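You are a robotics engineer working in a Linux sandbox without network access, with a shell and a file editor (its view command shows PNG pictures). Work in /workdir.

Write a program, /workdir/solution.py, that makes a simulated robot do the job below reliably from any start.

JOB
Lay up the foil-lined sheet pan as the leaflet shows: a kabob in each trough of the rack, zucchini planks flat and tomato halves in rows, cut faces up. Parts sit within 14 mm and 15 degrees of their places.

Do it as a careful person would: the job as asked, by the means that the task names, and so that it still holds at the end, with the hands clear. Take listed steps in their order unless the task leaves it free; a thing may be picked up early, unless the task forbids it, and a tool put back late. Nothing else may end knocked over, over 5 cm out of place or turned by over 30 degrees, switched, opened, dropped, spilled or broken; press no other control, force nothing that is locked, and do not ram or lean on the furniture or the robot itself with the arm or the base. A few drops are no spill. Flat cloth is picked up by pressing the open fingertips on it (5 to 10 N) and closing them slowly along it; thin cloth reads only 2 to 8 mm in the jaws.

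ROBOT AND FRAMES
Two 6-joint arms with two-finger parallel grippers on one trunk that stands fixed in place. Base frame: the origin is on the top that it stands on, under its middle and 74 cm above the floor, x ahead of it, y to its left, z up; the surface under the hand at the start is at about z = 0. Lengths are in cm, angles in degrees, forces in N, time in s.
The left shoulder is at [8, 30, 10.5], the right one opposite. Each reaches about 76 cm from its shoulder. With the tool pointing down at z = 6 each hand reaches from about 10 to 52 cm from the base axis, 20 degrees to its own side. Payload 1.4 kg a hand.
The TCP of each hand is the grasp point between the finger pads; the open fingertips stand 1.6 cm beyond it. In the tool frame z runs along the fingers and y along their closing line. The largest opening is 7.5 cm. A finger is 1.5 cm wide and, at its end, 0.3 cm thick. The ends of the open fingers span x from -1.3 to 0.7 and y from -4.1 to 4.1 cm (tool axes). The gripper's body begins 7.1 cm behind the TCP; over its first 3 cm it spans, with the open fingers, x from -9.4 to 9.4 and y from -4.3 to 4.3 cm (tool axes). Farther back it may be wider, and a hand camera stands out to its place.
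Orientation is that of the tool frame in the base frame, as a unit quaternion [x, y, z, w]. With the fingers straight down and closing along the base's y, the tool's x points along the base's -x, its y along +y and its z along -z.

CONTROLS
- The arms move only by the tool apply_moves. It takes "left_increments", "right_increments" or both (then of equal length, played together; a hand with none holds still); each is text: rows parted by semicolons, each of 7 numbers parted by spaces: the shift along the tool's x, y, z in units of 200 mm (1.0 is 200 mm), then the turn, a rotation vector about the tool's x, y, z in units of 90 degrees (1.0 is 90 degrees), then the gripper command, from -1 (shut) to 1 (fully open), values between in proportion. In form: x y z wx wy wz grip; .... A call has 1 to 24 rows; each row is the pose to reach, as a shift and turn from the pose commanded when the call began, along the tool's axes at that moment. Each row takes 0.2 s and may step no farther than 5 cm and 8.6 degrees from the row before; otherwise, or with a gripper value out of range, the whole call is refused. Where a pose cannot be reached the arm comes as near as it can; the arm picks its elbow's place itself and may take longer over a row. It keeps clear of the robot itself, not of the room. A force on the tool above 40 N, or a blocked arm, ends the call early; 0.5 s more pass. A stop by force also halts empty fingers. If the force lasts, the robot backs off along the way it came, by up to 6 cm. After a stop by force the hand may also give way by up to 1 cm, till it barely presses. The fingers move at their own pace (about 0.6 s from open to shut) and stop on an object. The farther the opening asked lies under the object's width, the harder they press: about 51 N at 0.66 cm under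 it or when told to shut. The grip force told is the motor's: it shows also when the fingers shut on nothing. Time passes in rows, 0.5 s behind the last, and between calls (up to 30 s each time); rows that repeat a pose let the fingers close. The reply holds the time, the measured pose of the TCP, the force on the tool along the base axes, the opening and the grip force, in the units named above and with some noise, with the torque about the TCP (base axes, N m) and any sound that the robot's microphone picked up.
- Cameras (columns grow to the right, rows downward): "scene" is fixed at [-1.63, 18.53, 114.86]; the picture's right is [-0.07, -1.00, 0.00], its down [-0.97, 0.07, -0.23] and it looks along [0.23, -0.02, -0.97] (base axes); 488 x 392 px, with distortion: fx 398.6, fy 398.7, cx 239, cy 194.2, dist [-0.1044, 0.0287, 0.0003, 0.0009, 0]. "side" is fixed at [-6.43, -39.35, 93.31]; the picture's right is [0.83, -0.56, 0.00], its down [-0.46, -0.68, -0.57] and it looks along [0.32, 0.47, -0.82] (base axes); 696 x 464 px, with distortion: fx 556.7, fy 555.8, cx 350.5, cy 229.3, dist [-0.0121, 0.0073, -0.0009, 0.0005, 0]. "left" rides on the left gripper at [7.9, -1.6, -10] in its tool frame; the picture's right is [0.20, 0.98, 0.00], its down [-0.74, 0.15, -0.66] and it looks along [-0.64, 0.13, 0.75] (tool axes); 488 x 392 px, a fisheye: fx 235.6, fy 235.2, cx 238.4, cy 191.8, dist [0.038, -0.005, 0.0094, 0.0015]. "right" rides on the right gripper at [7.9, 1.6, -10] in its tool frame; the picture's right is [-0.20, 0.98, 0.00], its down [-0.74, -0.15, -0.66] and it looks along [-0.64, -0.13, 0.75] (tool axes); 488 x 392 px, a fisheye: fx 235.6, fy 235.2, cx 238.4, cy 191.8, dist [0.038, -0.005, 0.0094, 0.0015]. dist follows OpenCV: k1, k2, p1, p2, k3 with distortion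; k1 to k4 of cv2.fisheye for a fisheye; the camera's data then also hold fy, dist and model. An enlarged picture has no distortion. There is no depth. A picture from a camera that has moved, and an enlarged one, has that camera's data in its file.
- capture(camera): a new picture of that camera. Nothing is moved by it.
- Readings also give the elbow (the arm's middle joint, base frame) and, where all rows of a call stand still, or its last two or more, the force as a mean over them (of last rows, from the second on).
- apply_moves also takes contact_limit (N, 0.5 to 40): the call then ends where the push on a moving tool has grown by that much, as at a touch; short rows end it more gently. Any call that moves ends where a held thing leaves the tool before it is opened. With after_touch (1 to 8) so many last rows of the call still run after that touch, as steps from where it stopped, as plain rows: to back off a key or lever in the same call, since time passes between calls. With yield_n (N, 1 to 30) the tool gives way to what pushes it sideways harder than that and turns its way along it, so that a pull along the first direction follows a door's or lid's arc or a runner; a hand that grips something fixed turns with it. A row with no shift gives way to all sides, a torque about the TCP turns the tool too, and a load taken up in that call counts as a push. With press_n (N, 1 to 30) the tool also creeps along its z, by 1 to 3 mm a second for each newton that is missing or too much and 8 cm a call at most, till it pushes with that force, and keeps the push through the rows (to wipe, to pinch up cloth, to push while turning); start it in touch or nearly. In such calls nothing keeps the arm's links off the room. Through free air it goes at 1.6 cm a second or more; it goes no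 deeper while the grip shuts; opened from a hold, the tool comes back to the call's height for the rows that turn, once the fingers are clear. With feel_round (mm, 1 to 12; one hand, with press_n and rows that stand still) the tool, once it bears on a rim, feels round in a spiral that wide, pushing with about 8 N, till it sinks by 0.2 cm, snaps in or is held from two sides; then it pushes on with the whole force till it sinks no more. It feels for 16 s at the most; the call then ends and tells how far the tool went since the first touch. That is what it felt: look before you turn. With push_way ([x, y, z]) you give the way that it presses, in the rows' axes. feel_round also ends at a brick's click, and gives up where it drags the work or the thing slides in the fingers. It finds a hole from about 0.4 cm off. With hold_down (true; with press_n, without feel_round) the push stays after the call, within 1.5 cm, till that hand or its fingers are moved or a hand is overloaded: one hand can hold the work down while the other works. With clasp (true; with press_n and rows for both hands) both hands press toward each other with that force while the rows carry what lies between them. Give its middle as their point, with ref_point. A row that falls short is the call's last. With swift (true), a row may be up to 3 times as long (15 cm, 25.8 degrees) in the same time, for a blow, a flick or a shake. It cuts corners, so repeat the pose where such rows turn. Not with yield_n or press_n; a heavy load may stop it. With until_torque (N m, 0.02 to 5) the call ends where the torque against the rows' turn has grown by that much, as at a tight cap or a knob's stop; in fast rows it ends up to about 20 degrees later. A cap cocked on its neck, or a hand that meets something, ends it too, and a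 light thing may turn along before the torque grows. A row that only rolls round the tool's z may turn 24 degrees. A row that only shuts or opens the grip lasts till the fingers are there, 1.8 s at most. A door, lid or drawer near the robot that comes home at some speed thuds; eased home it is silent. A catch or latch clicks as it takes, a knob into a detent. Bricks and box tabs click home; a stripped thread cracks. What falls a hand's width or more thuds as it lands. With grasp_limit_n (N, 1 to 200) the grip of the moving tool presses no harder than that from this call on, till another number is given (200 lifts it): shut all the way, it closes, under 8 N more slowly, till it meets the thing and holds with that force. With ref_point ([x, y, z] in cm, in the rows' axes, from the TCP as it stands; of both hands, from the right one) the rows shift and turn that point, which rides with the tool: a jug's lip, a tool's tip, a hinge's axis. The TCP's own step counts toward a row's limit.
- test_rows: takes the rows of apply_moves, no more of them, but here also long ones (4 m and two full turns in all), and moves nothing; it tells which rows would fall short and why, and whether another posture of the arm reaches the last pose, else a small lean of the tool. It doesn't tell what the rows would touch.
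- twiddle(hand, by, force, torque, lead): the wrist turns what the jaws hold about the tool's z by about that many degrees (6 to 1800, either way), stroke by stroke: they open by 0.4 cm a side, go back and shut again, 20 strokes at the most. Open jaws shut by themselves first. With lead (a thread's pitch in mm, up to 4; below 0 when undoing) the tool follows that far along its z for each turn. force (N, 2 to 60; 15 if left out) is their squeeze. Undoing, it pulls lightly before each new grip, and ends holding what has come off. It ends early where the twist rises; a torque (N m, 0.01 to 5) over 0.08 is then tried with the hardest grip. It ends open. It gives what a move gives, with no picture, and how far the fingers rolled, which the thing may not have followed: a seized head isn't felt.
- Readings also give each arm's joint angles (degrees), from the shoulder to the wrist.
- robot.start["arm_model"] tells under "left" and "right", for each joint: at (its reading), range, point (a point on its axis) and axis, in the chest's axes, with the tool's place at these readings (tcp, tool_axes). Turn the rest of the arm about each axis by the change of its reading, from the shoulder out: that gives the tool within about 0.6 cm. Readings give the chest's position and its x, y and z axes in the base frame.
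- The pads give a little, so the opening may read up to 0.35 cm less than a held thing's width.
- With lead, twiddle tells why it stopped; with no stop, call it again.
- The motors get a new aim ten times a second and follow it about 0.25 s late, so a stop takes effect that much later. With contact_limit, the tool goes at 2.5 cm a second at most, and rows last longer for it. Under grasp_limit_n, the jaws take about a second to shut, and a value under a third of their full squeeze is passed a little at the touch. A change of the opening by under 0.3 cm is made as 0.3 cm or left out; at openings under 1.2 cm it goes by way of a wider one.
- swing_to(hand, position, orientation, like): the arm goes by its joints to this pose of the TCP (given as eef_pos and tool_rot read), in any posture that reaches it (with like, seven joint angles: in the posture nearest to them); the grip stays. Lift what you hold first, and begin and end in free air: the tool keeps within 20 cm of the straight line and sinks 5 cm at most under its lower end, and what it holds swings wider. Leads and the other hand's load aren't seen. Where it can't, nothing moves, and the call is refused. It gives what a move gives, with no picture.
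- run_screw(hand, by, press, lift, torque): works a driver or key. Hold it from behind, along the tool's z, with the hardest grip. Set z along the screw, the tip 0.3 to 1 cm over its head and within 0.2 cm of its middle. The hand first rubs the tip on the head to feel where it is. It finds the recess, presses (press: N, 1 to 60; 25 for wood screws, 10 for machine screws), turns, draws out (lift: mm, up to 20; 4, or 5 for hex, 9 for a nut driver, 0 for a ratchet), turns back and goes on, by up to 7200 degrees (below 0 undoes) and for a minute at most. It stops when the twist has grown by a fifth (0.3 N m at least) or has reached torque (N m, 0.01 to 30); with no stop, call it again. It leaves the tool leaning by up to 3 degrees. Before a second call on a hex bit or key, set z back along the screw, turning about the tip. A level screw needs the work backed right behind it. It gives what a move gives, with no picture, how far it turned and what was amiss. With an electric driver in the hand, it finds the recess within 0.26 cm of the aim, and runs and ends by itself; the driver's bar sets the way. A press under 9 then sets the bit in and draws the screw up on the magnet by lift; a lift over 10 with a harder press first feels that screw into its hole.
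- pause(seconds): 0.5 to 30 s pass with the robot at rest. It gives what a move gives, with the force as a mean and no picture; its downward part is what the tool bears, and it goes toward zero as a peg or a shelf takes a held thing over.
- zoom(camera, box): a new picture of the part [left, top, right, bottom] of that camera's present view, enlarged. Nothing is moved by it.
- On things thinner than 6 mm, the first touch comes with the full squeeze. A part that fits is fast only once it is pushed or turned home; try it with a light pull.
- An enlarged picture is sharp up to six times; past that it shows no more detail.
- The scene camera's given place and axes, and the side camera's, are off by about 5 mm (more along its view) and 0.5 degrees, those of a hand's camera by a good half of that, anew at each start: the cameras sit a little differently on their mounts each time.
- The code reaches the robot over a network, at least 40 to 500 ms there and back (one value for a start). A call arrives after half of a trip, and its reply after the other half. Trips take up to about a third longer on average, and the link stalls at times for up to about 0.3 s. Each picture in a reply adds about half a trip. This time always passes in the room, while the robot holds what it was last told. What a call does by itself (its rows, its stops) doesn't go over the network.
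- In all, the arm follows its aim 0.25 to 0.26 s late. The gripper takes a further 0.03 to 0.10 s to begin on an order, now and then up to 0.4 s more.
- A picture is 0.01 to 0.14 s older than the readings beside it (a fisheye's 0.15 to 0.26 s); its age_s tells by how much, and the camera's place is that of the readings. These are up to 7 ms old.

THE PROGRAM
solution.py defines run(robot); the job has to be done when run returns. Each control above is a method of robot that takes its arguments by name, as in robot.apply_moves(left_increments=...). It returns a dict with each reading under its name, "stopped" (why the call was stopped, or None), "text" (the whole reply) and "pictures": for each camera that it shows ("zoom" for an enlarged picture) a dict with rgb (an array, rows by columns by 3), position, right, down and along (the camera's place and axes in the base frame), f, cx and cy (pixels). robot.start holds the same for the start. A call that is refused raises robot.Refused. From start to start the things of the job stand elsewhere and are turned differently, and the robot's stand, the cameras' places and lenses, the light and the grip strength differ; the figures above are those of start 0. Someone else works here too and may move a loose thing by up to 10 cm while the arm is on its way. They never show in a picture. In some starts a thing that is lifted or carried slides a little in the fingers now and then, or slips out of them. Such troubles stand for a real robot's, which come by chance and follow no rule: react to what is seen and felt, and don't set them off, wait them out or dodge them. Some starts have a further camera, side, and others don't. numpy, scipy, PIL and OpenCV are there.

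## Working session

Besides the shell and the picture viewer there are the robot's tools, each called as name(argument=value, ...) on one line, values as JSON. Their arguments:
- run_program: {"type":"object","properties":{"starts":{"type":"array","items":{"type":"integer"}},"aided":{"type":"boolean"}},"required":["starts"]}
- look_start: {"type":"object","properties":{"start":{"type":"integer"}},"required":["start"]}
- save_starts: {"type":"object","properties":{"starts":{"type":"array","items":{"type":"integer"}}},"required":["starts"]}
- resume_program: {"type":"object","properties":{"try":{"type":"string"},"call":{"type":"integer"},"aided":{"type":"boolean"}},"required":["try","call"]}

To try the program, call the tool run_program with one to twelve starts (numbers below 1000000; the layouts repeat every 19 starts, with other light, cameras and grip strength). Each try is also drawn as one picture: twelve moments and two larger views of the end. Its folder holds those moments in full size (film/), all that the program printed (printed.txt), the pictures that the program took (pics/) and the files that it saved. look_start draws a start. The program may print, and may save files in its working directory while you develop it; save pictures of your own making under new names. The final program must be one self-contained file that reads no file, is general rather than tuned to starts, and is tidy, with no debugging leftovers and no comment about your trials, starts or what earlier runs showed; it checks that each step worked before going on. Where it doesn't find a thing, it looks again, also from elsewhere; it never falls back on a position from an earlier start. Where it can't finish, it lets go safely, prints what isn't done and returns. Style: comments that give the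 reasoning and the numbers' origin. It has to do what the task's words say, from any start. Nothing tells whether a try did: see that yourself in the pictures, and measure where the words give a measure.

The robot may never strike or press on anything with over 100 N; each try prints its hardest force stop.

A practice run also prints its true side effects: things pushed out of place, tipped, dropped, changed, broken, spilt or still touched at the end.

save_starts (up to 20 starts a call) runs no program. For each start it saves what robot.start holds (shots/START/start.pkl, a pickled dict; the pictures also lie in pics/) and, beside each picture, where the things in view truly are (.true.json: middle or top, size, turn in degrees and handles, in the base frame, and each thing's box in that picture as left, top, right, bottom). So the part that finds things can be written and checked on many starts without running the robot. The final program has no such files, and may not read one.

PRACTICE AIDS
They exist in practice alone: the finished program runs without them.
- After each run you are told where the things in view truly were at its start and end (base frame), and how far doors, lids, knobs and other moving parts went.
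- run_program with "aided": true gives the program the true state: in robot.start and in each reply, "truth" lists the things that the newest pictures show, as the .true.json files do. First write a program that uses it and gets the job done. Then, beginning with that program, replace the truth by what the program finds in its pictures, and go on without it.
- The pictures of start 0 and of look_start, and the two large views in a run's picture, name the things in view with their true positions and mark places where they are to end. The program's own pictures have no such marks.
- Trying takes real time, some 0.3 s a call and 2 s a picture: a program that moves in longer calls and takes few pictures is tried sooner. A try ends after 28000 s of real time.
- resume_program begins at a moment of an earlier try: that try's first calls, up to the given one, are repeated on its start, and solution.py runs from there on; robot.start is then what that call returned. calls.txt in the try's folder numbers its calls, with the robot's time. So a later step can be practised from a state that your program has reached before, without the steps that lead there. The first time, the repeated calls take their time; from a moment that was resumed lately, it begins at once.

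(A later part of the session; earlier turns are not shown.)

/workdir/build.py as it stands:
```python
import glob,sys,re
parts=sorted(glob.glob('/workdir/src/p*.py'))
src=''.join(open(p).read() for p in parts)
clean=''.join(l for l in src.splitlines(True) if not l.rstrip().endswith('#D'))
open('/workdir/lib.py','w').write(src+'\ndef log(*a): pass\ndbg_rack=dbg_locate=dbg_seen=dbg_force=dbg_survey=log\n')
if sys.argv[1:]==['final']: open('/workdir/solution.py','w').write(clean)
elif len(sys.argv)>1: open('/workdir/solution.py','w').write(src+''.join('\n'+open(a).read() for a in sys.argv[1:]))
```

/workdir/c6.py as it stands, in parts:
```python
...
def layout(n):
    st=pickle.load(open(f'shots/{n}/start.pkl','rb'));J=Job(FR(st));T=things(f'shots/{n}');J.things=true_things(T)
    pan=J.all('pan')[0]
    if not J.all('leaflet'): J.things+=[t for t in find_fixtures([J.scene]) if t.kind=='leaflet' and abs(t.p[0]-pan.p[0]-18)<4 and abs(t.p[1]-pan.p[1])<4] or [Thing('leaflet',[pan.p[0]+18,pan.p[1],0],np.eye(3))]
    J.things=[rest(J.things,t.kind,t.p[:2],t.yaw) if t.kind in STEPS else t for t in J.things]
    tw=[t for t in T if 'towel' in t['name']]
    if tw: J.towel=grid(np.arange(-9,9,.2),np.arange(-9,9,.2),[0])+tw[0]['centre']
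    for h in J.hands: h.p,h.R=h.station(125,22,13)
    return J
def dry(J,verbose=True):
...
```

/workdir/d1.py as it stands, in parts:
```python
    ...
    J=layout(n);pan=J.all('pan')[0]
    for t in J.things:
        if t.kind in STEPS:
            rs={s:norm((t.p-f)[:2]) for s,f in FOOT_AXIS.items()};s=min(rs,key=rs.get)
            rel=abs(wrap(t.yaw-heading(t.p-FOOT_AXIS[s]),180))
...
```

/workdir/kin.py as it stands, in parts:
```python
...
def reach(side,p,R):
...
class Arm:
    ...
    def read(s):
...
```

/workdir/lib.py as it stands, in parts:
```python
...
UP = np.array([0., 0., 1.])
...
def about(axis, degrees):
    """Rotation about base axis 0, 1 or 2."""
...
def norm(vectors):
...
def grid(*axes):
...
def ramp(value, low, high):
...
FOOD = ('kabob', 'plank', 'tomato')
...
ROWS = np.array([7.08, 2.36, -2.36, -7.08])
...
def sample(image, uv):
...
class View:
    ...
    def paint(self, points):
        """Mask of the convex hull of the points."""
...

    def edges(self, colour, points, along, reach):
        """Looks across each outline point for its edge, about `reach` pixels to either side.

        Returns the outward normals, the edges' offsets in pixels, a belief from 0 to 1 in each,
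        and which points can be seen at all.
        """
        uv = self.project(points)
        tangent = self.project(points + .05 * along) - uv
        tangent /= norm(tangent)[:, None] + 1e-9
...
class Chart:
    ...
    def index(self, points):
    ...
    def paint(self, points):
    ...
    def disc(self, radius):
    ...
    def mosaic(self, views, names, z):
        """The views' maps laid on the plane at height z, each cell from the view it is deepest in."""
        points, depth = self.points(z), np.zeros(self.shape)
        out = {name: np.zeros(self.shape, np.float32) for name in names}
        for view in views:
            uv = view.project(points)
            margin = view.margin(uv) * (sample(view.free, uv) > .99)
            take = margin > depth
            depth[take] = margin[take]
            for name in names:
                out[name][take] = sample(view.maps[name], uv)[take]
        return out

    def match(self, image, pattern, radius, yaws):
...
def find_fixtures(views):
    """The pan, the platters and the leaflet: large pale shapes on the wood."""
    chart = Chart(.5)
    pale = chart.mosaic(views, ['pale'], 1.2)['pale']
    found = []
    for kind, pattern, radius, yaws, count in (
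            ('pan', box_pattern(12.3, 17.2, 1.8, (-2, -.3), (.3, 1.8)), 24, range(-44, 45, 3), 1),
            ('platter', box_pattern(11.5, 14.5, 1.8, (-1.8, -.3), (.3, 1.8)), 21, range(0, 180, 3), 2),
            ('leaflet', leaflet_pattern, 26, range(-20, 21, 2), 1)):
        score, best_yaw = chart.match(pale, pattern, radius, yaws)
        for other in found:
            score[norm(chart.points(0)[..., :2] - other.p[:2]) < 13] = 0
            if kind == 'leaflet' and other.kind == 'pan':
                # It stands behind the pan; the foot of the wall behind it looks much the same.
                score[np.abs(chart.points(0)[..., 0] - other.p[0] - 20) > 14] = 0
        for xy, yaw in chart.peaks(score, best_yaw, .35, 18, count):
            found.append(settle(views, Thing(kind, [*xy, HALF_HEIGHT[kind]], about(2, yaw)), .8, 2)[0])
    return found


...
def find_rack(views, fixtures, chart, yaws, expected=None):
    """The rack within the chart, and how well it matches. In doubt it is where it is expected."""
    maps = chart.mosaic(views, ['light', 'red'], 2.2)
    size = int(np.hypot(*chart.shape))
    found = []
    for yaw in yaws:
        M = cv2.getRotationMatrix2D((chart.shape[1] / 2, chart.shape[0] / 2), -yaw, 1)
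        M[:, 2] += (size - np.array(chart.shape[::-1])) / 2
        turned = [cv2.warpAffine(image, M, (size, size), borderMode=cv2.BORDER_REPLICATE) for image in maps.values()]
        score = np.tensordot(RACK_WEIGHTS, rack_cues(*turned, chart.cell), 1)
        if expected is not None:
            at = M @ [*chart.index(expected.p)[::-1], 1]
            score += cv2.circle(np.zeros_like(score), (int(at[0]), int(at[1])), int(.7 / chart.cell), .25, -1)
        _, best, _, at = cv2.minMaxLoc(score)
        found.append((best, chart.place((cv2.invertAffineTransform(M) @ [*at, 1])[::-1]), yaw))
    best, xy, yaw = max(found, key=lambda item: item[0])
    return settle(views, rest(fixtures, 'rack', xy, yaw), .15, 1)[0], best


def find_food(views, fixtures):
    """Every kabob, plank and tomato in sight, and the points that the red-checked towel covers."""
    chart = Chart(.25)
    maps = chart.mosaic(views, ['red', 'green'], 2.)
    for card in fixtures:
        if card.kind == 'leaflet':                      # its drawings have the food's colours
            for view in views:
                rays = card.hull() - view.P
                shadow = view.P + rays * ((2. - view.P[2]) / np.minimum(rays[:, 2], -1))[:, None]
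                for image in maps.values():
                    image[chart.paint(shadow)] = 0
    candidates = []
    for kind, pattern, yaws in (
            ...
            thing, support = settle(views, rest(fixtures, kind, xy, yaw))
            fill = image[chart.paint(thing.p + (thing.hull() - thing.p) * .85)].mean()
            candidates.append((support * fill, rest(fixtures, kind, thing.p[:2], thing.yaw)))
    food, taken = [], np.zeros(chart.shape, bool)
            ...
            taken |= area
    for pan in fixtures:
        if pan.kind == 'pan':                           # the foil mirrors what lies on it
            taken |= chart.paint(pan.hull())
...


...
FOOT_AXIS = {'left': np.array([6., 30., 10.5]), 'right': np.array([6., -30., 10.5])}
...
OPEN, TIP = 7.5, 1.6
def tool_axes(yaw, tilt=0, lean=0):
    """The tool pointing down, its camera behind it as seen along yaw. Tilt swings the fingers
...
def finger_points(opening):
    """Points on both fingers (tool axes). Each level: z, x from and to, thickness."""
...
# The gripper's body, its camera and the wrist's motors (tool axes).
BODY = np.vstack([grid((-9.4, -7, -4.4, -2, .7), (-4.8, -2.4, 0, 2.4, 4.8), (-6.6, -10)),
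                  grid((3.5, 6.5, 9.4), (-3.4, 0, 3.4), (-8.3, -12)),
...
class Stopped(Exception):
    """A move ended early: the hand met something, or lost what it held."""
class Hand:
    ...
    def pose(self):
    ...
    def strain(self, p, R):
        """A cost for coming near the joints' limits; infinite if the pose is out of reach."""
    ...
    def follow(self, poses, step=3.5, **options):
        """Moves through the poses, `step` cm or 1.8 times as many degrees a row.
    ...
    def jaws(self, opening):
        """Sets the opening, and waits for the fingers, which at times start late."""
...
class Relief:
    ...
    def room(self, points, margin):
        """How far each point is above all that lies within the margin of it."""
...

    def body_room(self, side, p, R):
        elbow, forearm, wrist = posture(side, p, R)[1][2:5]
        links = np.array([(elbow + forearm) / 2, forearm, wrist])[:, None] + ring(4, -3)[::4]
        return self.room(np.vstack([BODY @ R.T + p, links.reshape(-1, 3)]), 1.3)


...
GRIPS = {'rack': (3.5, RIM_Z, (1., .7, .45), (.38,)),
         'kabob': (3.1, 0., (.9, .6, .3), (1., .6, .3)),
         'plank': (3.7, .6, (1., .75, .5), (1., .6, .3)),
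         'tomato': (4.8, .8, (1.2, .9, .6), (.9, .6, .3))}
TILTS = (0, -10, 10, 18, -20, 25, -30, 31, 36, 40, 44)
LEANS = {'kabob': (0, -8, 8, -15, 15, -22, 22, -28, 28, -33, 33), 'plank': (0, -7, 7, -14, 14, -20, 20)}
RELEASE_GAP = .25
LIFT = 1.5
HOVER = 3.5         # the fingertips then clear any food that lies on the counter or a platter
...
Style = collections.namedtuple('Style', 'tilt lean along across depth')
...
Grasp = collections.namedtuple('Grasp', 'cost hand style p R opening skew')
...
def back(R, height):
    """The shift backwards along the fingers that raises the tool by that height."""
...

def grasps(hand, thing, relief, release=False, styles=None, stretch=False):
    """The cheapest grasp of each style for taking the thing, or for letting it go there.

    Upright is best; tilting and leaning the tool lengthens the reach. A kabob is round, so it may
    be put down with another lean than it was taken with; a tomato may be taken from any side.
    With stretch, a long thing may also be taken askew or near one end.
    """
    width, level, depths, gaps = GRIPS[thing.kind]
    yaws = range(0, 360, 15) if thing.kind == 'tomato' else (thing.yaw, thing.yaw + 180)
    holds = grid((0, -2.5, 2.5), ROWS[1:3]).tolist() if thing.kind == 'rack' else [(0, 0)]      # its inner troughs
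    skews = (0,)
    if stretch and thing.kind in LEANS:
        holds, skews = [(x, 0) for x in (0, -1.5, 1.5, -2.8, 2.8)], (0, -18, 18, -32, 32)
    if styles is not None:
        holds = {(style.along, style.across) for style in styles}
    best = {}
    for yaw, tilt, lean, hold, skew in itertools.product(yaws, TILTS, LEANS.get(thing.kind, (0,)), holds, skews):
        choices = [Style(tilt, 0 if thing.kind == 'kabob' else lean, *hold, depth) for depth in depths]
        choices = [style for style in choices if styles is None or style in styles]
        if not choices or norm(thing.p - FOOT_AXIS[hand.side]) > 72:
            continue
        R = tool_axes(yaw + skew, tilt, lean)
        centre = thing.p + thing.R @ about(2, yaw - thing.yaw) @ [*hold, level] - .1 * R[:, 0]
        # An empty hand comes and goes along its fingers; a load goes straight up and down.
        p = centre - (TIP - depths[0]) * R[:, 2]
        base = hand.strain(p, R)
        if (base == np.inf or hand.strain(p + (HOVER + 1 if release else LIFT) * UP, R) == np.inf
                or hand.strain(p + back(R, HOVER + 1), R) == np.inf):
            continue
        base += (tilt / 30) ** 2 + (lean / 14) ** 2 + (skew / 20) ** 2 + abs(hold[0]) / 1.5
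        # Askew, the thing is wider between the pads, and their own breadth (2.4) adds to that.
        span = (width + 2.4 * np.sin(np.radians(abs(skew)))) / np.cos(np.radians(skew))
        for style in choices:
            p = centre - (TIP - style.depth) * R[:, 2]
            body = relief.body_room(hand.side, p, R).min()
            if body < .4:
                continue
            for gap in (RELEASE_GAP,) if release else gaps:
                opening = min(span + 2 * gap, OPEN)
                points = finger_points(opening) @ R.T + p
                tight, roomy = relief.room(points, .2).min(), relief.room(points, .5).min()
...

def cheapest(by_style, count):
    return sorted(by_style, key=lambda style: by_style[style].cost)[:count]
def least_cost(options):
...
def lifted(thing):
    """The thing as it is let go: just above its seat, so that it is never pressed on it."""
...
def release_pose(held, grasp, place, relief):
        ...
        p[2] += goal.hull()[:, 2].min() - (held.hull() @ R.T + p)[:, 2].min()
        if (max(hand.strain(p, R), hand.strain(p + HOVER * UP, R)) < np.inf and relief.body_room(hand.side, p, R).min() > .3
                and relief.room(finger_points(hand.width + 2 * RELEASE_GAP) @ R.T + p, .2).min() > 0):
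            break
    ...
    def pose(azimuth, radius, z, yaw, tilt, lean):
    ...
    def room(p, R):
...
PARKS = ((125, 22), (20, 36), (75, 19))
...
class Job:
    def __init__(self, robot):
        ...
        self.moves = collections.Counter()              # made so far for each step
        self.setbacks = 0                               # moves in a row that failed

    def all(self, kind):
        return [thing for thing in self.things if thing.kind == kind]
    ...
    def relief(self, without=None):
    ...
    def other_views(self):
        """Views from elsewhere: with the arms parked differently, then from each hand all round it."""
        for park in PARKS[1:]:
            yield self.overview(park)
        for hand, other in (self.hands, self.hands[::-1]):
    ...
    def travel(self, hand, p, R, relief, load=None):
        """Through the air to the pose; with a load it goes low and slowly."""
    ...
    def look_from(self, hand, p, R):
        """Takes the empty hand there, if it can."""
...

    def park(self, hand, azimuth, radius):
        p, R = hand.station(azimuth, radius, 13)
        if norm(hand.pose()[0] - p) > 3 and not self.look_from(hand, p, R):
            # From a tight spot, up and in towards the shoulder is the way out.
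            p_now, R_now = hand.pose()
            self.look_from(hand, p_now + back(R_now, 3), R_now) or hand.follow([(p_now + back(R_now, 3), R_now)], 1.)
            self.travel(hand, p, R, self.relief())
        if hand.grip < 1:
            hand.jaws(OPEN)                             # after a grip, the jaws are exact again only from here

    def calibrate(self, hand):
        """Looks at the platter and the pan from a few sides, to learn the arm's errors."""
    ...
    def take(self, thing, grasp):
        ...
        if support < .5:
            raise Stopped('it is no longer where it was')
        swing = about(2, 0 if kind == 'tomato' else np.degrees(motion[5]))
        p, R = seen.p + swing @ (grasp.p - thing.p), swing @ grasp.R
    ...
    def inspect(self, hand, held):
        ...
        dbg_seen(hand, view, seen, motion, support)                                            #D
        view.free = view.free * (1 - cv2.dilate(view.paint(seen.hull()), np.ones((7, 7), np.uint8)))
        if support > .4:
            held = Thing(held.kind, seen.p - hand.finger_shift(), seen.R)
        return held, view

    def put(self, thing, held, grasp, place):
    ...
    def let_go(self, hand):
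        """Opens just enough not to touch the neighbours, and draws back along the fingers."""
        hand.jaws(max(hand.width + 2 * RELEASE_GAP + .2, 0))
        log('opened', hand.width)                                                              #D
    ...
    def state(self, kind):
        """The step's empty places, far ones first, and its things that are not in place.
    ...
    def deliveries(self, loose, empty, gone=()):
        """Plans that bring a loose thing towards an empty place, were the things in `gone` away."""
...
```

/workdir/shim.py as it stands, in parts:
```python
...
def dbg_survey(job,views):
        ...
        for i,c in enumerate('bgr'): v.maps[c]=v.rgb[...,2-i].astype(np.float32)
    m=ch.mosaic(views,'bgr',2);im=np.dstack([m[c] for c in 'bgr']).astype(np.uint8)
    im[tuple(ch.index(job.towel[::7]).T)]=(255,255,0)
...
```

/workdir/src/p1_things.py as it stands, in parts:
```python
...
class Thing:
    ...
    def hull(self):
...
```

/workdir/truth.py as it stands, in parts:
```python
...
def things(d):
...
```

```bash
cd /workdir; cat > d3.py <<'E'
from c6 import *
for n,kind in((8,'plank'),(16,'tomato')):
    J=layout(n);dry(J,False)
    empty,loose=J.state(kind);t=loose[0];rel=J.relief(t)
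    print(t.p,t.yaw,empty[0].p,[(o.kind,o.p[:2],round(o.yaw)) for o in J.things if norm(o.p-t.p)<12 or o.kind in('leaflet','platter')])
    for h in J.hands:
        g=grasps(h,t,rel,stretch=True);print(h.side,len(g),least_cost(g.values()),len(grasps(h,lifted(empty[0]),rel,True)))
    print(len(list(J.deliveries(loose,empty))))
E
python3 d3.py
```

```text
10 moves Not in place: 1 x plank, 3 x tomato
[ 41.4 -32.3   0.9] -5.0 [29.47 13.93  1.3 ] [('plank', array([ 41.4, -32.3]), -5), ('platter', array([ 39.4, -13.5]), -90), ('platter', array([39.4, 49.5]), -90), ('leaflet', array([56.16, 18.36]), 0)]
left 0 inf 95
right 0 inf 47
0
11 moves Not in place: 1 x tomato
[ 67.7  -19.5    1.15] 57.00000000000001 [31.29 -5.04  1.55] [('tomato', array([ 67.7, -19.5]), 57), ('platter', array([ 39.4, -23.5]), -90), ('platter', array([37.1, 38.2]), -88), ('leaflet', array([56.4,  6.4]), 0)]
left 0 inf 33
right 0 inf 33
0
```

```bash
cd /workdir; cat > d3.py <<'E'
from c6 import *
J=layout(16);h=J.hands[1];f=FOOT_AXIS['right']
for tilt in (25,31,36,40,44,48,55):
    R=tool_axes(0,tilt)
    print(tilt,[max(r for r in np.arange(40,75,.1) if h.strain(np.array([6+r,-30,z]),R)<np.inf).round(1) for z in (1.5,3,6)],(BODY@R.T)[:,2].min().round(2),end=' | ')
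print()
for lean in (15,22,28,33,40):
  for yaw,tilt in ((90,0),(60,20),(60,31),(45,36)):
    R=tool_axes(yaw,tilt,-lean)
    R2=tool_axes(yaw,tilt,lean)
    if R2[0,2]>R[0,2]: R=R2
    print(lean,yaw,tilt,max(r for r in np.arange(40,75,.1) if h.strain(np.array([6+r,-30,2]),R)<np.inf).round(1),(BODY@R.T)[:,2].min().round(1),end=' | ')
  print()
t=[t for t in J.all('tomato') if t.p[0]>60][0];rel=J.relief(t)
for tilt in (31,36,40,44):
    R=tool_axes(15,tilt);p=t.p+[0,0,.8]-.1*R[:,0]-.4*R[:,2]
    print(tilt,h.strain(p,R),h.strain(p+1.5*UP,R),h.strain(p+back(R,4.5),R),rel.body_room('right',p,R).min(),rel.room(finger_points(6)@R.T+p,.2).min())
E
python3 d3.py
```

```text
25 [np.float64(57.5), np.float64(57.1), np.float64(56.0)] 3.55 | 31 [np.float64(60.2), np.float64(59.7), np.float64(58.7)] 2.27 | 36 [np.float64(62.4), np.float64(62.0), np.float64(61.0)] 1.19 | 40 [np.float64(64.1), np.float64(63.7), np.float64(62.8)] 0.32 | 44 [np.float64(65.7), np.float64(65.4), np.float64(64.5)] -0.56 | 48 [np.float64(67.3), np.float64(67.0), np.float64(66.2)] -1.43 | 55 [np.float64(70.0), np.float64(69.7), np.float64(69.0)] -2.94 | 
15 90 0 57.4 5.1 | 15 60 20 58.8 3.5 | 15 60 31 61.1 1.3 | 15 45 36 63.4 0.3 | 
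22 90 0 60.4 4.3 | 22 60 20 61.4 3.0 | 22 60 31 63.7 0.8 | 22 45 36 65.5 -0.2 | 
28 90 0 63.0 3.6 | 28 60 20 63.7 2.5 | 28 60 31 65.8 0.4 | 28 45 36 67.1 -0.5 | 
33 90 0 65.0 2.9 | 33 60 20 65.4 2.0 | 33 60 31 67.5 0.1 | 33 45 36 68.5 -0.9 | 
40 90 0 67.8 2.0 | 40 60 20 67.8 1.3 | 40 60 31 69.8 -0.4 | 40 45 36 70.2 -1.3 | 
31 inf inf inf -14.1569671834397 -12.507036303792438
36 inf inf 0.0355211259474744 -13.552921142596874 -11.7376425840066
40 0.03081994490422307 0.1153383484155009 0.0 -11.931206987614758 -10.663416359249272
44 0.0 0.0 0.0 -10.36536764120842 -9.967136669329884
```

```bash
cd /workdir; cat > d3.py <<'E'
from c6 import *
J=layout(16)
print([(t.kind,t.p,t.yaw) for t in J.things if t.kind in('tomato','leaflet')]);print([t for t in things('shots/16') if 'leaf' in t['name']])
t=[t for t in J.all('tomato') if t.p[0]>60][0];rel=J.relief(t)
print(rel.heights[.2][tuple(rel.chart.index(grid((62,66,70),(-25,-20,-15),[0])).T)])
E
python3 d3.py
```

```text
[('tomato', array([ 29.7 , -29.7 ,   1.55]), np.float64(172.0)), ('tomato', array([ 39.4 , -29.5 ,   1.55]), np.float64(-40.0)), ('tomato', array([ 67.7 , -19.5 ,   1.15]), np.float64(57.00000000000001)), ('leaflet', array([56.4,  6.4,  0. ]), np.float64(0.0))]
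[]
[0. 0. 0. 0. 0. 0. 0. 0. 0.]
```

View /workdir/shots/16/pics/000_scene.png

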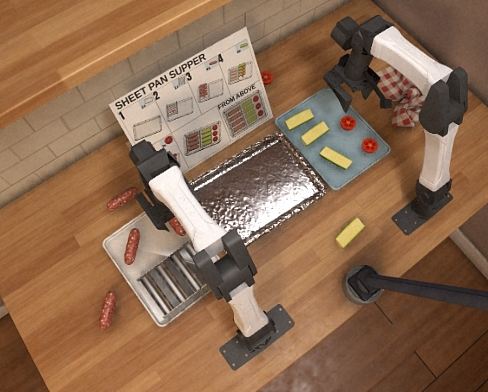

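```bash
cd /workdir; cat > sub.py <<'E'
def sub(f,a,b):
    f='/workdir/src/'+[n for n in __import__('os').listdir('/workdir/src') if n.startswith(f)][0]
    s=open(f).read();assert s.count(a)==1,(f,a,s.count(a));open(f,'w').write(s.replace(a,b))
def between(f,a,b,new):
    f='/workdir/src/'+[n for n in __import__('os').listdir('/workdir/src') if n.startswith(f)][0]
    s=open(f).read();assert s.count(a)==1,(f,a,s.count(a));i=s.index(a);j=s.index(b,i) if b else len(s);open(f,'w').write(s[:i]+new+s[j:])
E
python3 - <<'E'
from sub import *
sub('p4',"(-4.8, -2.4, 0, 2.4, 4.8)","(-4.4, -2.2, 0, 2.2, 4.4)")
sub('p5',"def body_room(self, side, p, R):","def body_room(self, side, p, R, margin=1.3):")
sub('p5',"links.reshape(-1, 3)]), 1.3)","links.reshape(-1, 3)]), margin)")
between('p5',"def grasps(","def cheapest(",'''def grasps(hand, thing, relief, release=False, styles=None, stretch=False):
    """The cheapest grasp of each style for taking the thing, or for letting it go there.

    Upright is best; tilting and leaning the tool lengthens the reach. A kabob is round, so it may
    be put down with another lean than it was taken with; a tomato may be taken from any side.
    With stretch, a long thing may also be taken askew or near one end, and a tomato with a lean.
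    """
    kind = thing.kind
    width, level, depths, gaps = GRIPS[kind]
    yaws = range(0, 360, 12) if kind == 'tomato' else (thing.yaw, thing.yaw + 180)
    holds = grid((0, -2.5, 2.5), ROWS[1:3]).tolist() if kind == 'rack' else [(0, 0)]        # its inner troughs
    leans, skews = LEANS[kind] if stretch or styles or kind != 'tomato' else (0,), (0,)
    if stretch and kind in ('kabob', 'plank'):
        holds, skews = [(x, 0) for x in (0, -1.5, 1.5, -2.8, 2.8)], (0, -18, 18, -32, 32)
    if styles is not None:
        holds = {(style.along, style.across) for style in styles}
    best = {}
    if norm(thing.p - FOOT_AXIS[hand.side]) > 73:
        return best
    for yaw, tilt, lean, hold, skew in itertools.product(yaws, TILTS, leans, holds, skews):
        choices = [Style(tilt, 0 if kind == 'kabob' else lean, *hold, depth) for depth in depths]
        choices = [style for style in choices if styles is None or style in styles]
        if not choices:
            continue
        R = tool_axes(yaw + skew, tilt, lean)
        centre = thing.p + thing.R @ about(2, yaw - thing.yaw) @ [*hold, level] - .1 * R[:, 0]
        # An empty hand comes and goes along its fingers; a load goes straight up and down.
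        p = centre - (TIP - depths[0]) * R[:, 2]
        base = hand.strain(p, R)
        if (base == np.inf or hand.strain(p + (HOVER + 1 if release else LIFT) * UP, R) == np.inf
                or hand.strain(p + back(R, HOVER + 1), R) == np.inf):
            continue
        base += (tilt / 30) ** 2 + (lean / (14 if kind == 'kabob' else 9)) ** 2 + (skew / 20) ** 2 + abs(hold[0]) / 1.5
        # Askew, the thing is wider between the pads, and their own breadth (2.4) adds to that.
        span = (width + 2.4 * np.sin(np.radians(abs(skew)))) / np.cos(np.radians(skew))
        lowest = (finger_points(width) @ R[2]).reshape(-1, 2).min(0)
        for style in choices:
            p = centre - (TIP - style.depth) * R[:, 2]
            body = relief.body_room(hand.side, p, R, .5).min()
            # Leaning, the higher finger must still reach well below a flat thing's upper edge.
            if body < .4 or (kind != 'kabob' and p[2] + lowest.max() > centre[2] - .3):
                continue
            crowded = ramp(-relief.body_room(hand.side, p, R).min(), -1.5, 0)
            for gap in (RELEASE_GAP,) if release else gaps:
                opening = min(span + 2 * gap, OPEN)
                points = finger_points(opening) @ R.T + p
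                tight, roomy = relief.room(points, .2).min(), relief.room(points, .5).min()
                cost = (base + 1.5 * (depths[0] - style.depth) + (0 if release else 1.5 * (gaps[0] - gap) ** 2)
                        + 2 * max(.35 - tight, 0) + .6 * ramp(-roomy, 0, .5) + crowded)
                if tight > .08 and (style not in best or cost < best[style].cost):
                    best[style] = Grasp(cost, hand, style, p, R, opening, skew)
    return best


''')
sub('p5',"""LEANS = {'kabob': (0, -8, 8, -15, 15, -22, 22, -28, 28, -33, 33), 'plank': (0, -7, 7, -14, 14, -20, 20)}""",
"""LEANS = {'rack': (0,), 'kabob': (0, -8, 8, -15, 15, -22, 22, -28, 28, -33, 33),
         'plank': (0, -7, 7, -14, 14, -20, 20), 'tomato': (0, -7, 7, -13, 13)}""")
sub('p5',"TILTS = (0, -10, 10, 18, -20, 25, -30, 31, 36, 40, 44)","TILTS = (0, -10, 10, 18, -20, 25, -30, 31, 36, 40, 44, 47)")
sub('p5',"relief.body_room(hand.side, p, R).min() > .3\n","relief.body_room(hand.side, p, R, .5).min() > .3\n")
sub('p3',"""                out[name][take] = sample(view.maps[name], uv)[take]
        return out
""","""                out[name][take] = sample(view.maps[name], uv)[take]
        return out, depth > 0
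""")
sub('p3',"each cell from the view it is deepest in.\"\"\"","each cell from the view it is deepest in,\n        and which cells are seen at all.\"\"\"")
sub('p3',"pale = chart.mosaic(views, ['pale'], 1.2)['pale']","pale = chart.mosaic(views, ['pale'], 1.2)[0]['pale']")
sub('p3',"maps = chart.mosaic(views, ['light', 'red'], 2.2)","maps = chart.mosaic(views, ['light', 'red'], 2.2)[0]")
between('p3',"    maps = chart.mosaic(views, ['red', 'green'], 2.)","    candidates = []","""    for card in fixtures:
        if card.kind == 'leaflet':                      # it hides things, and its drawings have the food's colours
            views = [view.masked(card.hull()) for view in views]
    maps, seen = chart.mosaic(views, ['red', 'green'], 2.)
""")
sub('p3',"""            fill = image[chart.paint(thing.p + (thing.hull() - thing.p) * .85)].mean()
""","""            area = chart.paint(thing.p + (thing.hull() - thing.p) * .85)
            fill = image[area].sum() / max(seen[area].sum(), .4 * area.sum(), 1)
""")
between('p3',"    for pan in fixtures:\n        if pan.kind == 'pan':  ",None,"""    beside = cv2.dilate(taken.astype(np.uint8), chart.disc(2.5)) > 0
    for pan in fixtures:
        if pan.kind == 'pan':                           # the foil mirrors what lies on it
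            beside |= chart.paint(pan.hull())
    red = cv2.morphologyEx(((maps['red'] > .6) & ~beside).astype(np.uint8), cv2.MORPH_OPEN, chart.disc(.5))
    count, labels, stats, _ = cv2.connectedComponentsWithStats(cv2.morphologyEx(red, cv2.MORPH_CLOSE, chart.disc(2)))
    large = [i for i in range(1, count) if stats[i, cv2.CC_STAT_AREA] * chart.cell ** 2 > 60]
    return food, chart.points(0)[np.isin(labels, large) & ~beside]
""")
sub('p2',"""    def edges(self, colour""","""    def masked(self, points):
        \"\"\"The view without what the points' convex hull covers, and 3 pixels round it.\"\"\"
        view = copy.copy(self)
        view.free = self.free * (1 - cv2.dilate(self.paint(points), np.ones((7, 7), np.uint8)))
        return view

    def edges(self, colour""")
sub('p6',"""        view.free = view.free * (1 - cv2.dilate(view.paint(seen.hull()), np.ones((7, 7), np.uint8)))
""","")
sub('p6',"        return held, view\n","        return held, view.masked(seen.hull())\n")
sub('p6',"""        self.setbacks = 0                               # moves in a row that failed
""","""        self.setbacks = 0                               # moves in a row that failed
        self.close_views = []                           # of a spot where a thing was looked for in vain
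""")
sub('p6',"""        for park in PARKS[1:]:
""","""        while self.close_views:
            yield [self.close_views.pop()]
        for park in PARKS[1:]:
""")
sub('p6',"""            raise Stopped('it is no longer where it was')
""","""            self.close_views = [view]
            raise Stopped('it is no longer where it was')
        self.close_views = []
""")
between('p6',"    def park(self","    def calibrate(",'''    def park(self, hand, azimuth, radius):
        station = hand.station(azimuth, radius, 13)
        if norm(hand.pose()[0] - station[0]) > 3 and not self.look_from(hand, *station):
            p, R = hand.pose()                          # from a tight spot, the way out is backwards
            hand.follow([(p + back(R, 4), R)], 1.)
            self.travel(hand, *station, self.relief())
        if hand.grip < 1:
            hand.jaws(OPEN)                             # after a grip, the jaws are exact again only from here

''')
sub('p6',"hand.jaws(max(hand.width + 2 * RELEASE_GAP + .2, 0))","hand.jaws(hand.width + 2 * RELEASE_GAP + .2)")
E
sed -i "s/m=ch.mosaic(views,'bgr',2);/m=ch.mosaic(views,'bgr',2)[0];/" shim.py
python3 - <<'E'
s=open('/workdir/c6.py').read()
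s=s.replace("    for h in J.hands: h.p","    for t in J.things:\n        if t.kind in FOOD: J.towel=J.towel[norm(J.towel[:,None,:2]-t.hull()[:,:2]).min(1)>2.5]\n    for h in J.hands: h.p")
open('/workdir/c6.py','w').write(s)
E
python3 build.py; (timeout 400 python3 -u c6.py 2 8 5 > o1.txt 2>&1 &) ; timeout 400 python3 -u c6.py 16 15 17 7 > o2.txt 2>&1; sleep 15; cut -c1-150 o1.txt o2.txt | awk '!s[$0]++ || /moves/' | head -70
```

```text
== 2
kabob [47.3 42.7]  l [0.  0.  0.  0.  0.9] [0.  0.  5.1 0.  0. ]  8.6
kabob [40.6 59. ]  l [0.  0.  0.  0.  0.9] [0.  0.  5.1 0.  0. ]  8.6
kabob [60.  34.3]  l [31.   0.   0.   0.   0.9] [-8.   18.    4.64  3.42  1.45]  7.7
kabob [68.8 40.6]  l [0.  0.  0.  0.  0.3] [-33.     0.     3.7    7.89   0.9 ]  3.5
plank [ 31.5 -14. ]  r [0.   0.   0.   0.   0.75] [0.   0.   4.3  1.22 0.97]  1.0
tomato [ 66.3 -26.8]  r [36.   0.   0.   0.   1.2] [0.   0.   6.6  1.44 1.44]  1.5
12 moves The pan is laid up as the leaflet shows.
== 8
kabob [52.8 68.3]  l [36.   0.   0.   0.   0.9] [0.   0.   5.1  1.44 1.98]  4.6
kabob [60.9 51.5]  l [0.  0.  0.  0.  0.6] [22.    0.    3.7   4.    0.45]  4.1
plank [42.7 -9.2] RELAY [19. 10.] r [0. 0. 0. 0. 1.] [0.  0.  5.7 0.  0. ]  6.8
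plank [49.3 -8.4] RELAY [19.  12.5] r [10.  0.  0.  0.  1.] [0.   0.   4.9  0.35 0.11]  6.6
plank [34.29 13.68] RELAY [19.  12.5] l [0. 0. 0. 0. 1.] [0.   0.   4.3  1.74 0.  ]  15.1
plank [34.29 13.68] RELAY [19.  12.5] l [0. 0. 0. 0. 1.] [0.   0.   4.3  1.74 0.  ]  14.7
== 16
tomato [ 67.7 -19.5]  r [47.   0.   0.   0.   1.2] [0.   0.   6.6  3.57 2.45]  3.3
12 moves The pan is laid up as the leaflet shows.
== 15
plank [ 31.2 -25.2]  r [0.  0.  0.  0.  0.5] [0.   0.   5.7  1.05 1.35]  3.5
plank [ 61.6 -32.1] RELAY [16.5  7.5] r [-20.   0.   0.   0.   1.] [  0.   -18.     6.67   1.81   0.47]  3.5
13 moves The pan is laid up as the leaflet shows.
== 17
plank [ 22.8 -47.6]  r [0. 0. 0. 0. 1.] [0.   0.   4.3  1.84 0.6 ]  0.9
12 moves The pan is laid up as the leaflet shows.
== 7
kabob [57.8 54. ]  l [0.  0.  0.  0.  0.6] [15.    0.    5.1   2.11  0.45]  2.0
kabob [50.7 68.2]  l [-10.    0.    0.    0.    0.6] [15.    0.    4.3   2.2   0.75]  1.6
kabob [41.7 65.7]  l [25.   0.   0.   0.   0.3] [-8.    0.    5.1   2.1   1.59]  0.8
plank [49.3 -8.4] RELAY [21.5 12.5] r [10.  0.  0.  0.  1.] [0.   0.   4.9  0.35 0.11]  2.4
plank [11.   1.9] RELAY [14.  5.] r [0. 0. 0. 0. 1.] [0.  0.  5.7 0.  0. ]  1.8
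plank [ 42.5 -18.9] RELAY [21.5  7.5] r [0. 0. 0. 0. 1.] [0.  0.  5.7 0.  0. ]  1.2
15 moves The pan is laid up as the leaflet shows.
```

```bash
cd /workdir && ls && wc -l src/*.py
```

```text
a1.py
a2.py
a3.py
a4.py
a5.py
a6.py
a7.py
b1.py
b2.py
b3.py
build.py
c1.py
c2.py
c3.py
c4.py
c5.py
c6.py
c7.py
c8.py
cam.py
d1.py
d2.py
d3.py
dev.py
e1.py
e2.py
kin.py
lib.py
mont.py
o1.txt
o2.txt
pics
poses.pkl
rackviews.pkl
rect_leaf.py
runs
shim.py
shots
solution.py
src
start0
sub.py
truth.py
v
vis.py
   63 src/p0_base.py
  108 src/p1_things.py
  171 src/p2_view.py
  242 src/p3_survey.py
  236 src/p4_arm.py
  283 src/p5_plan.py
  354 src/p6_job.py
 1457 total
```

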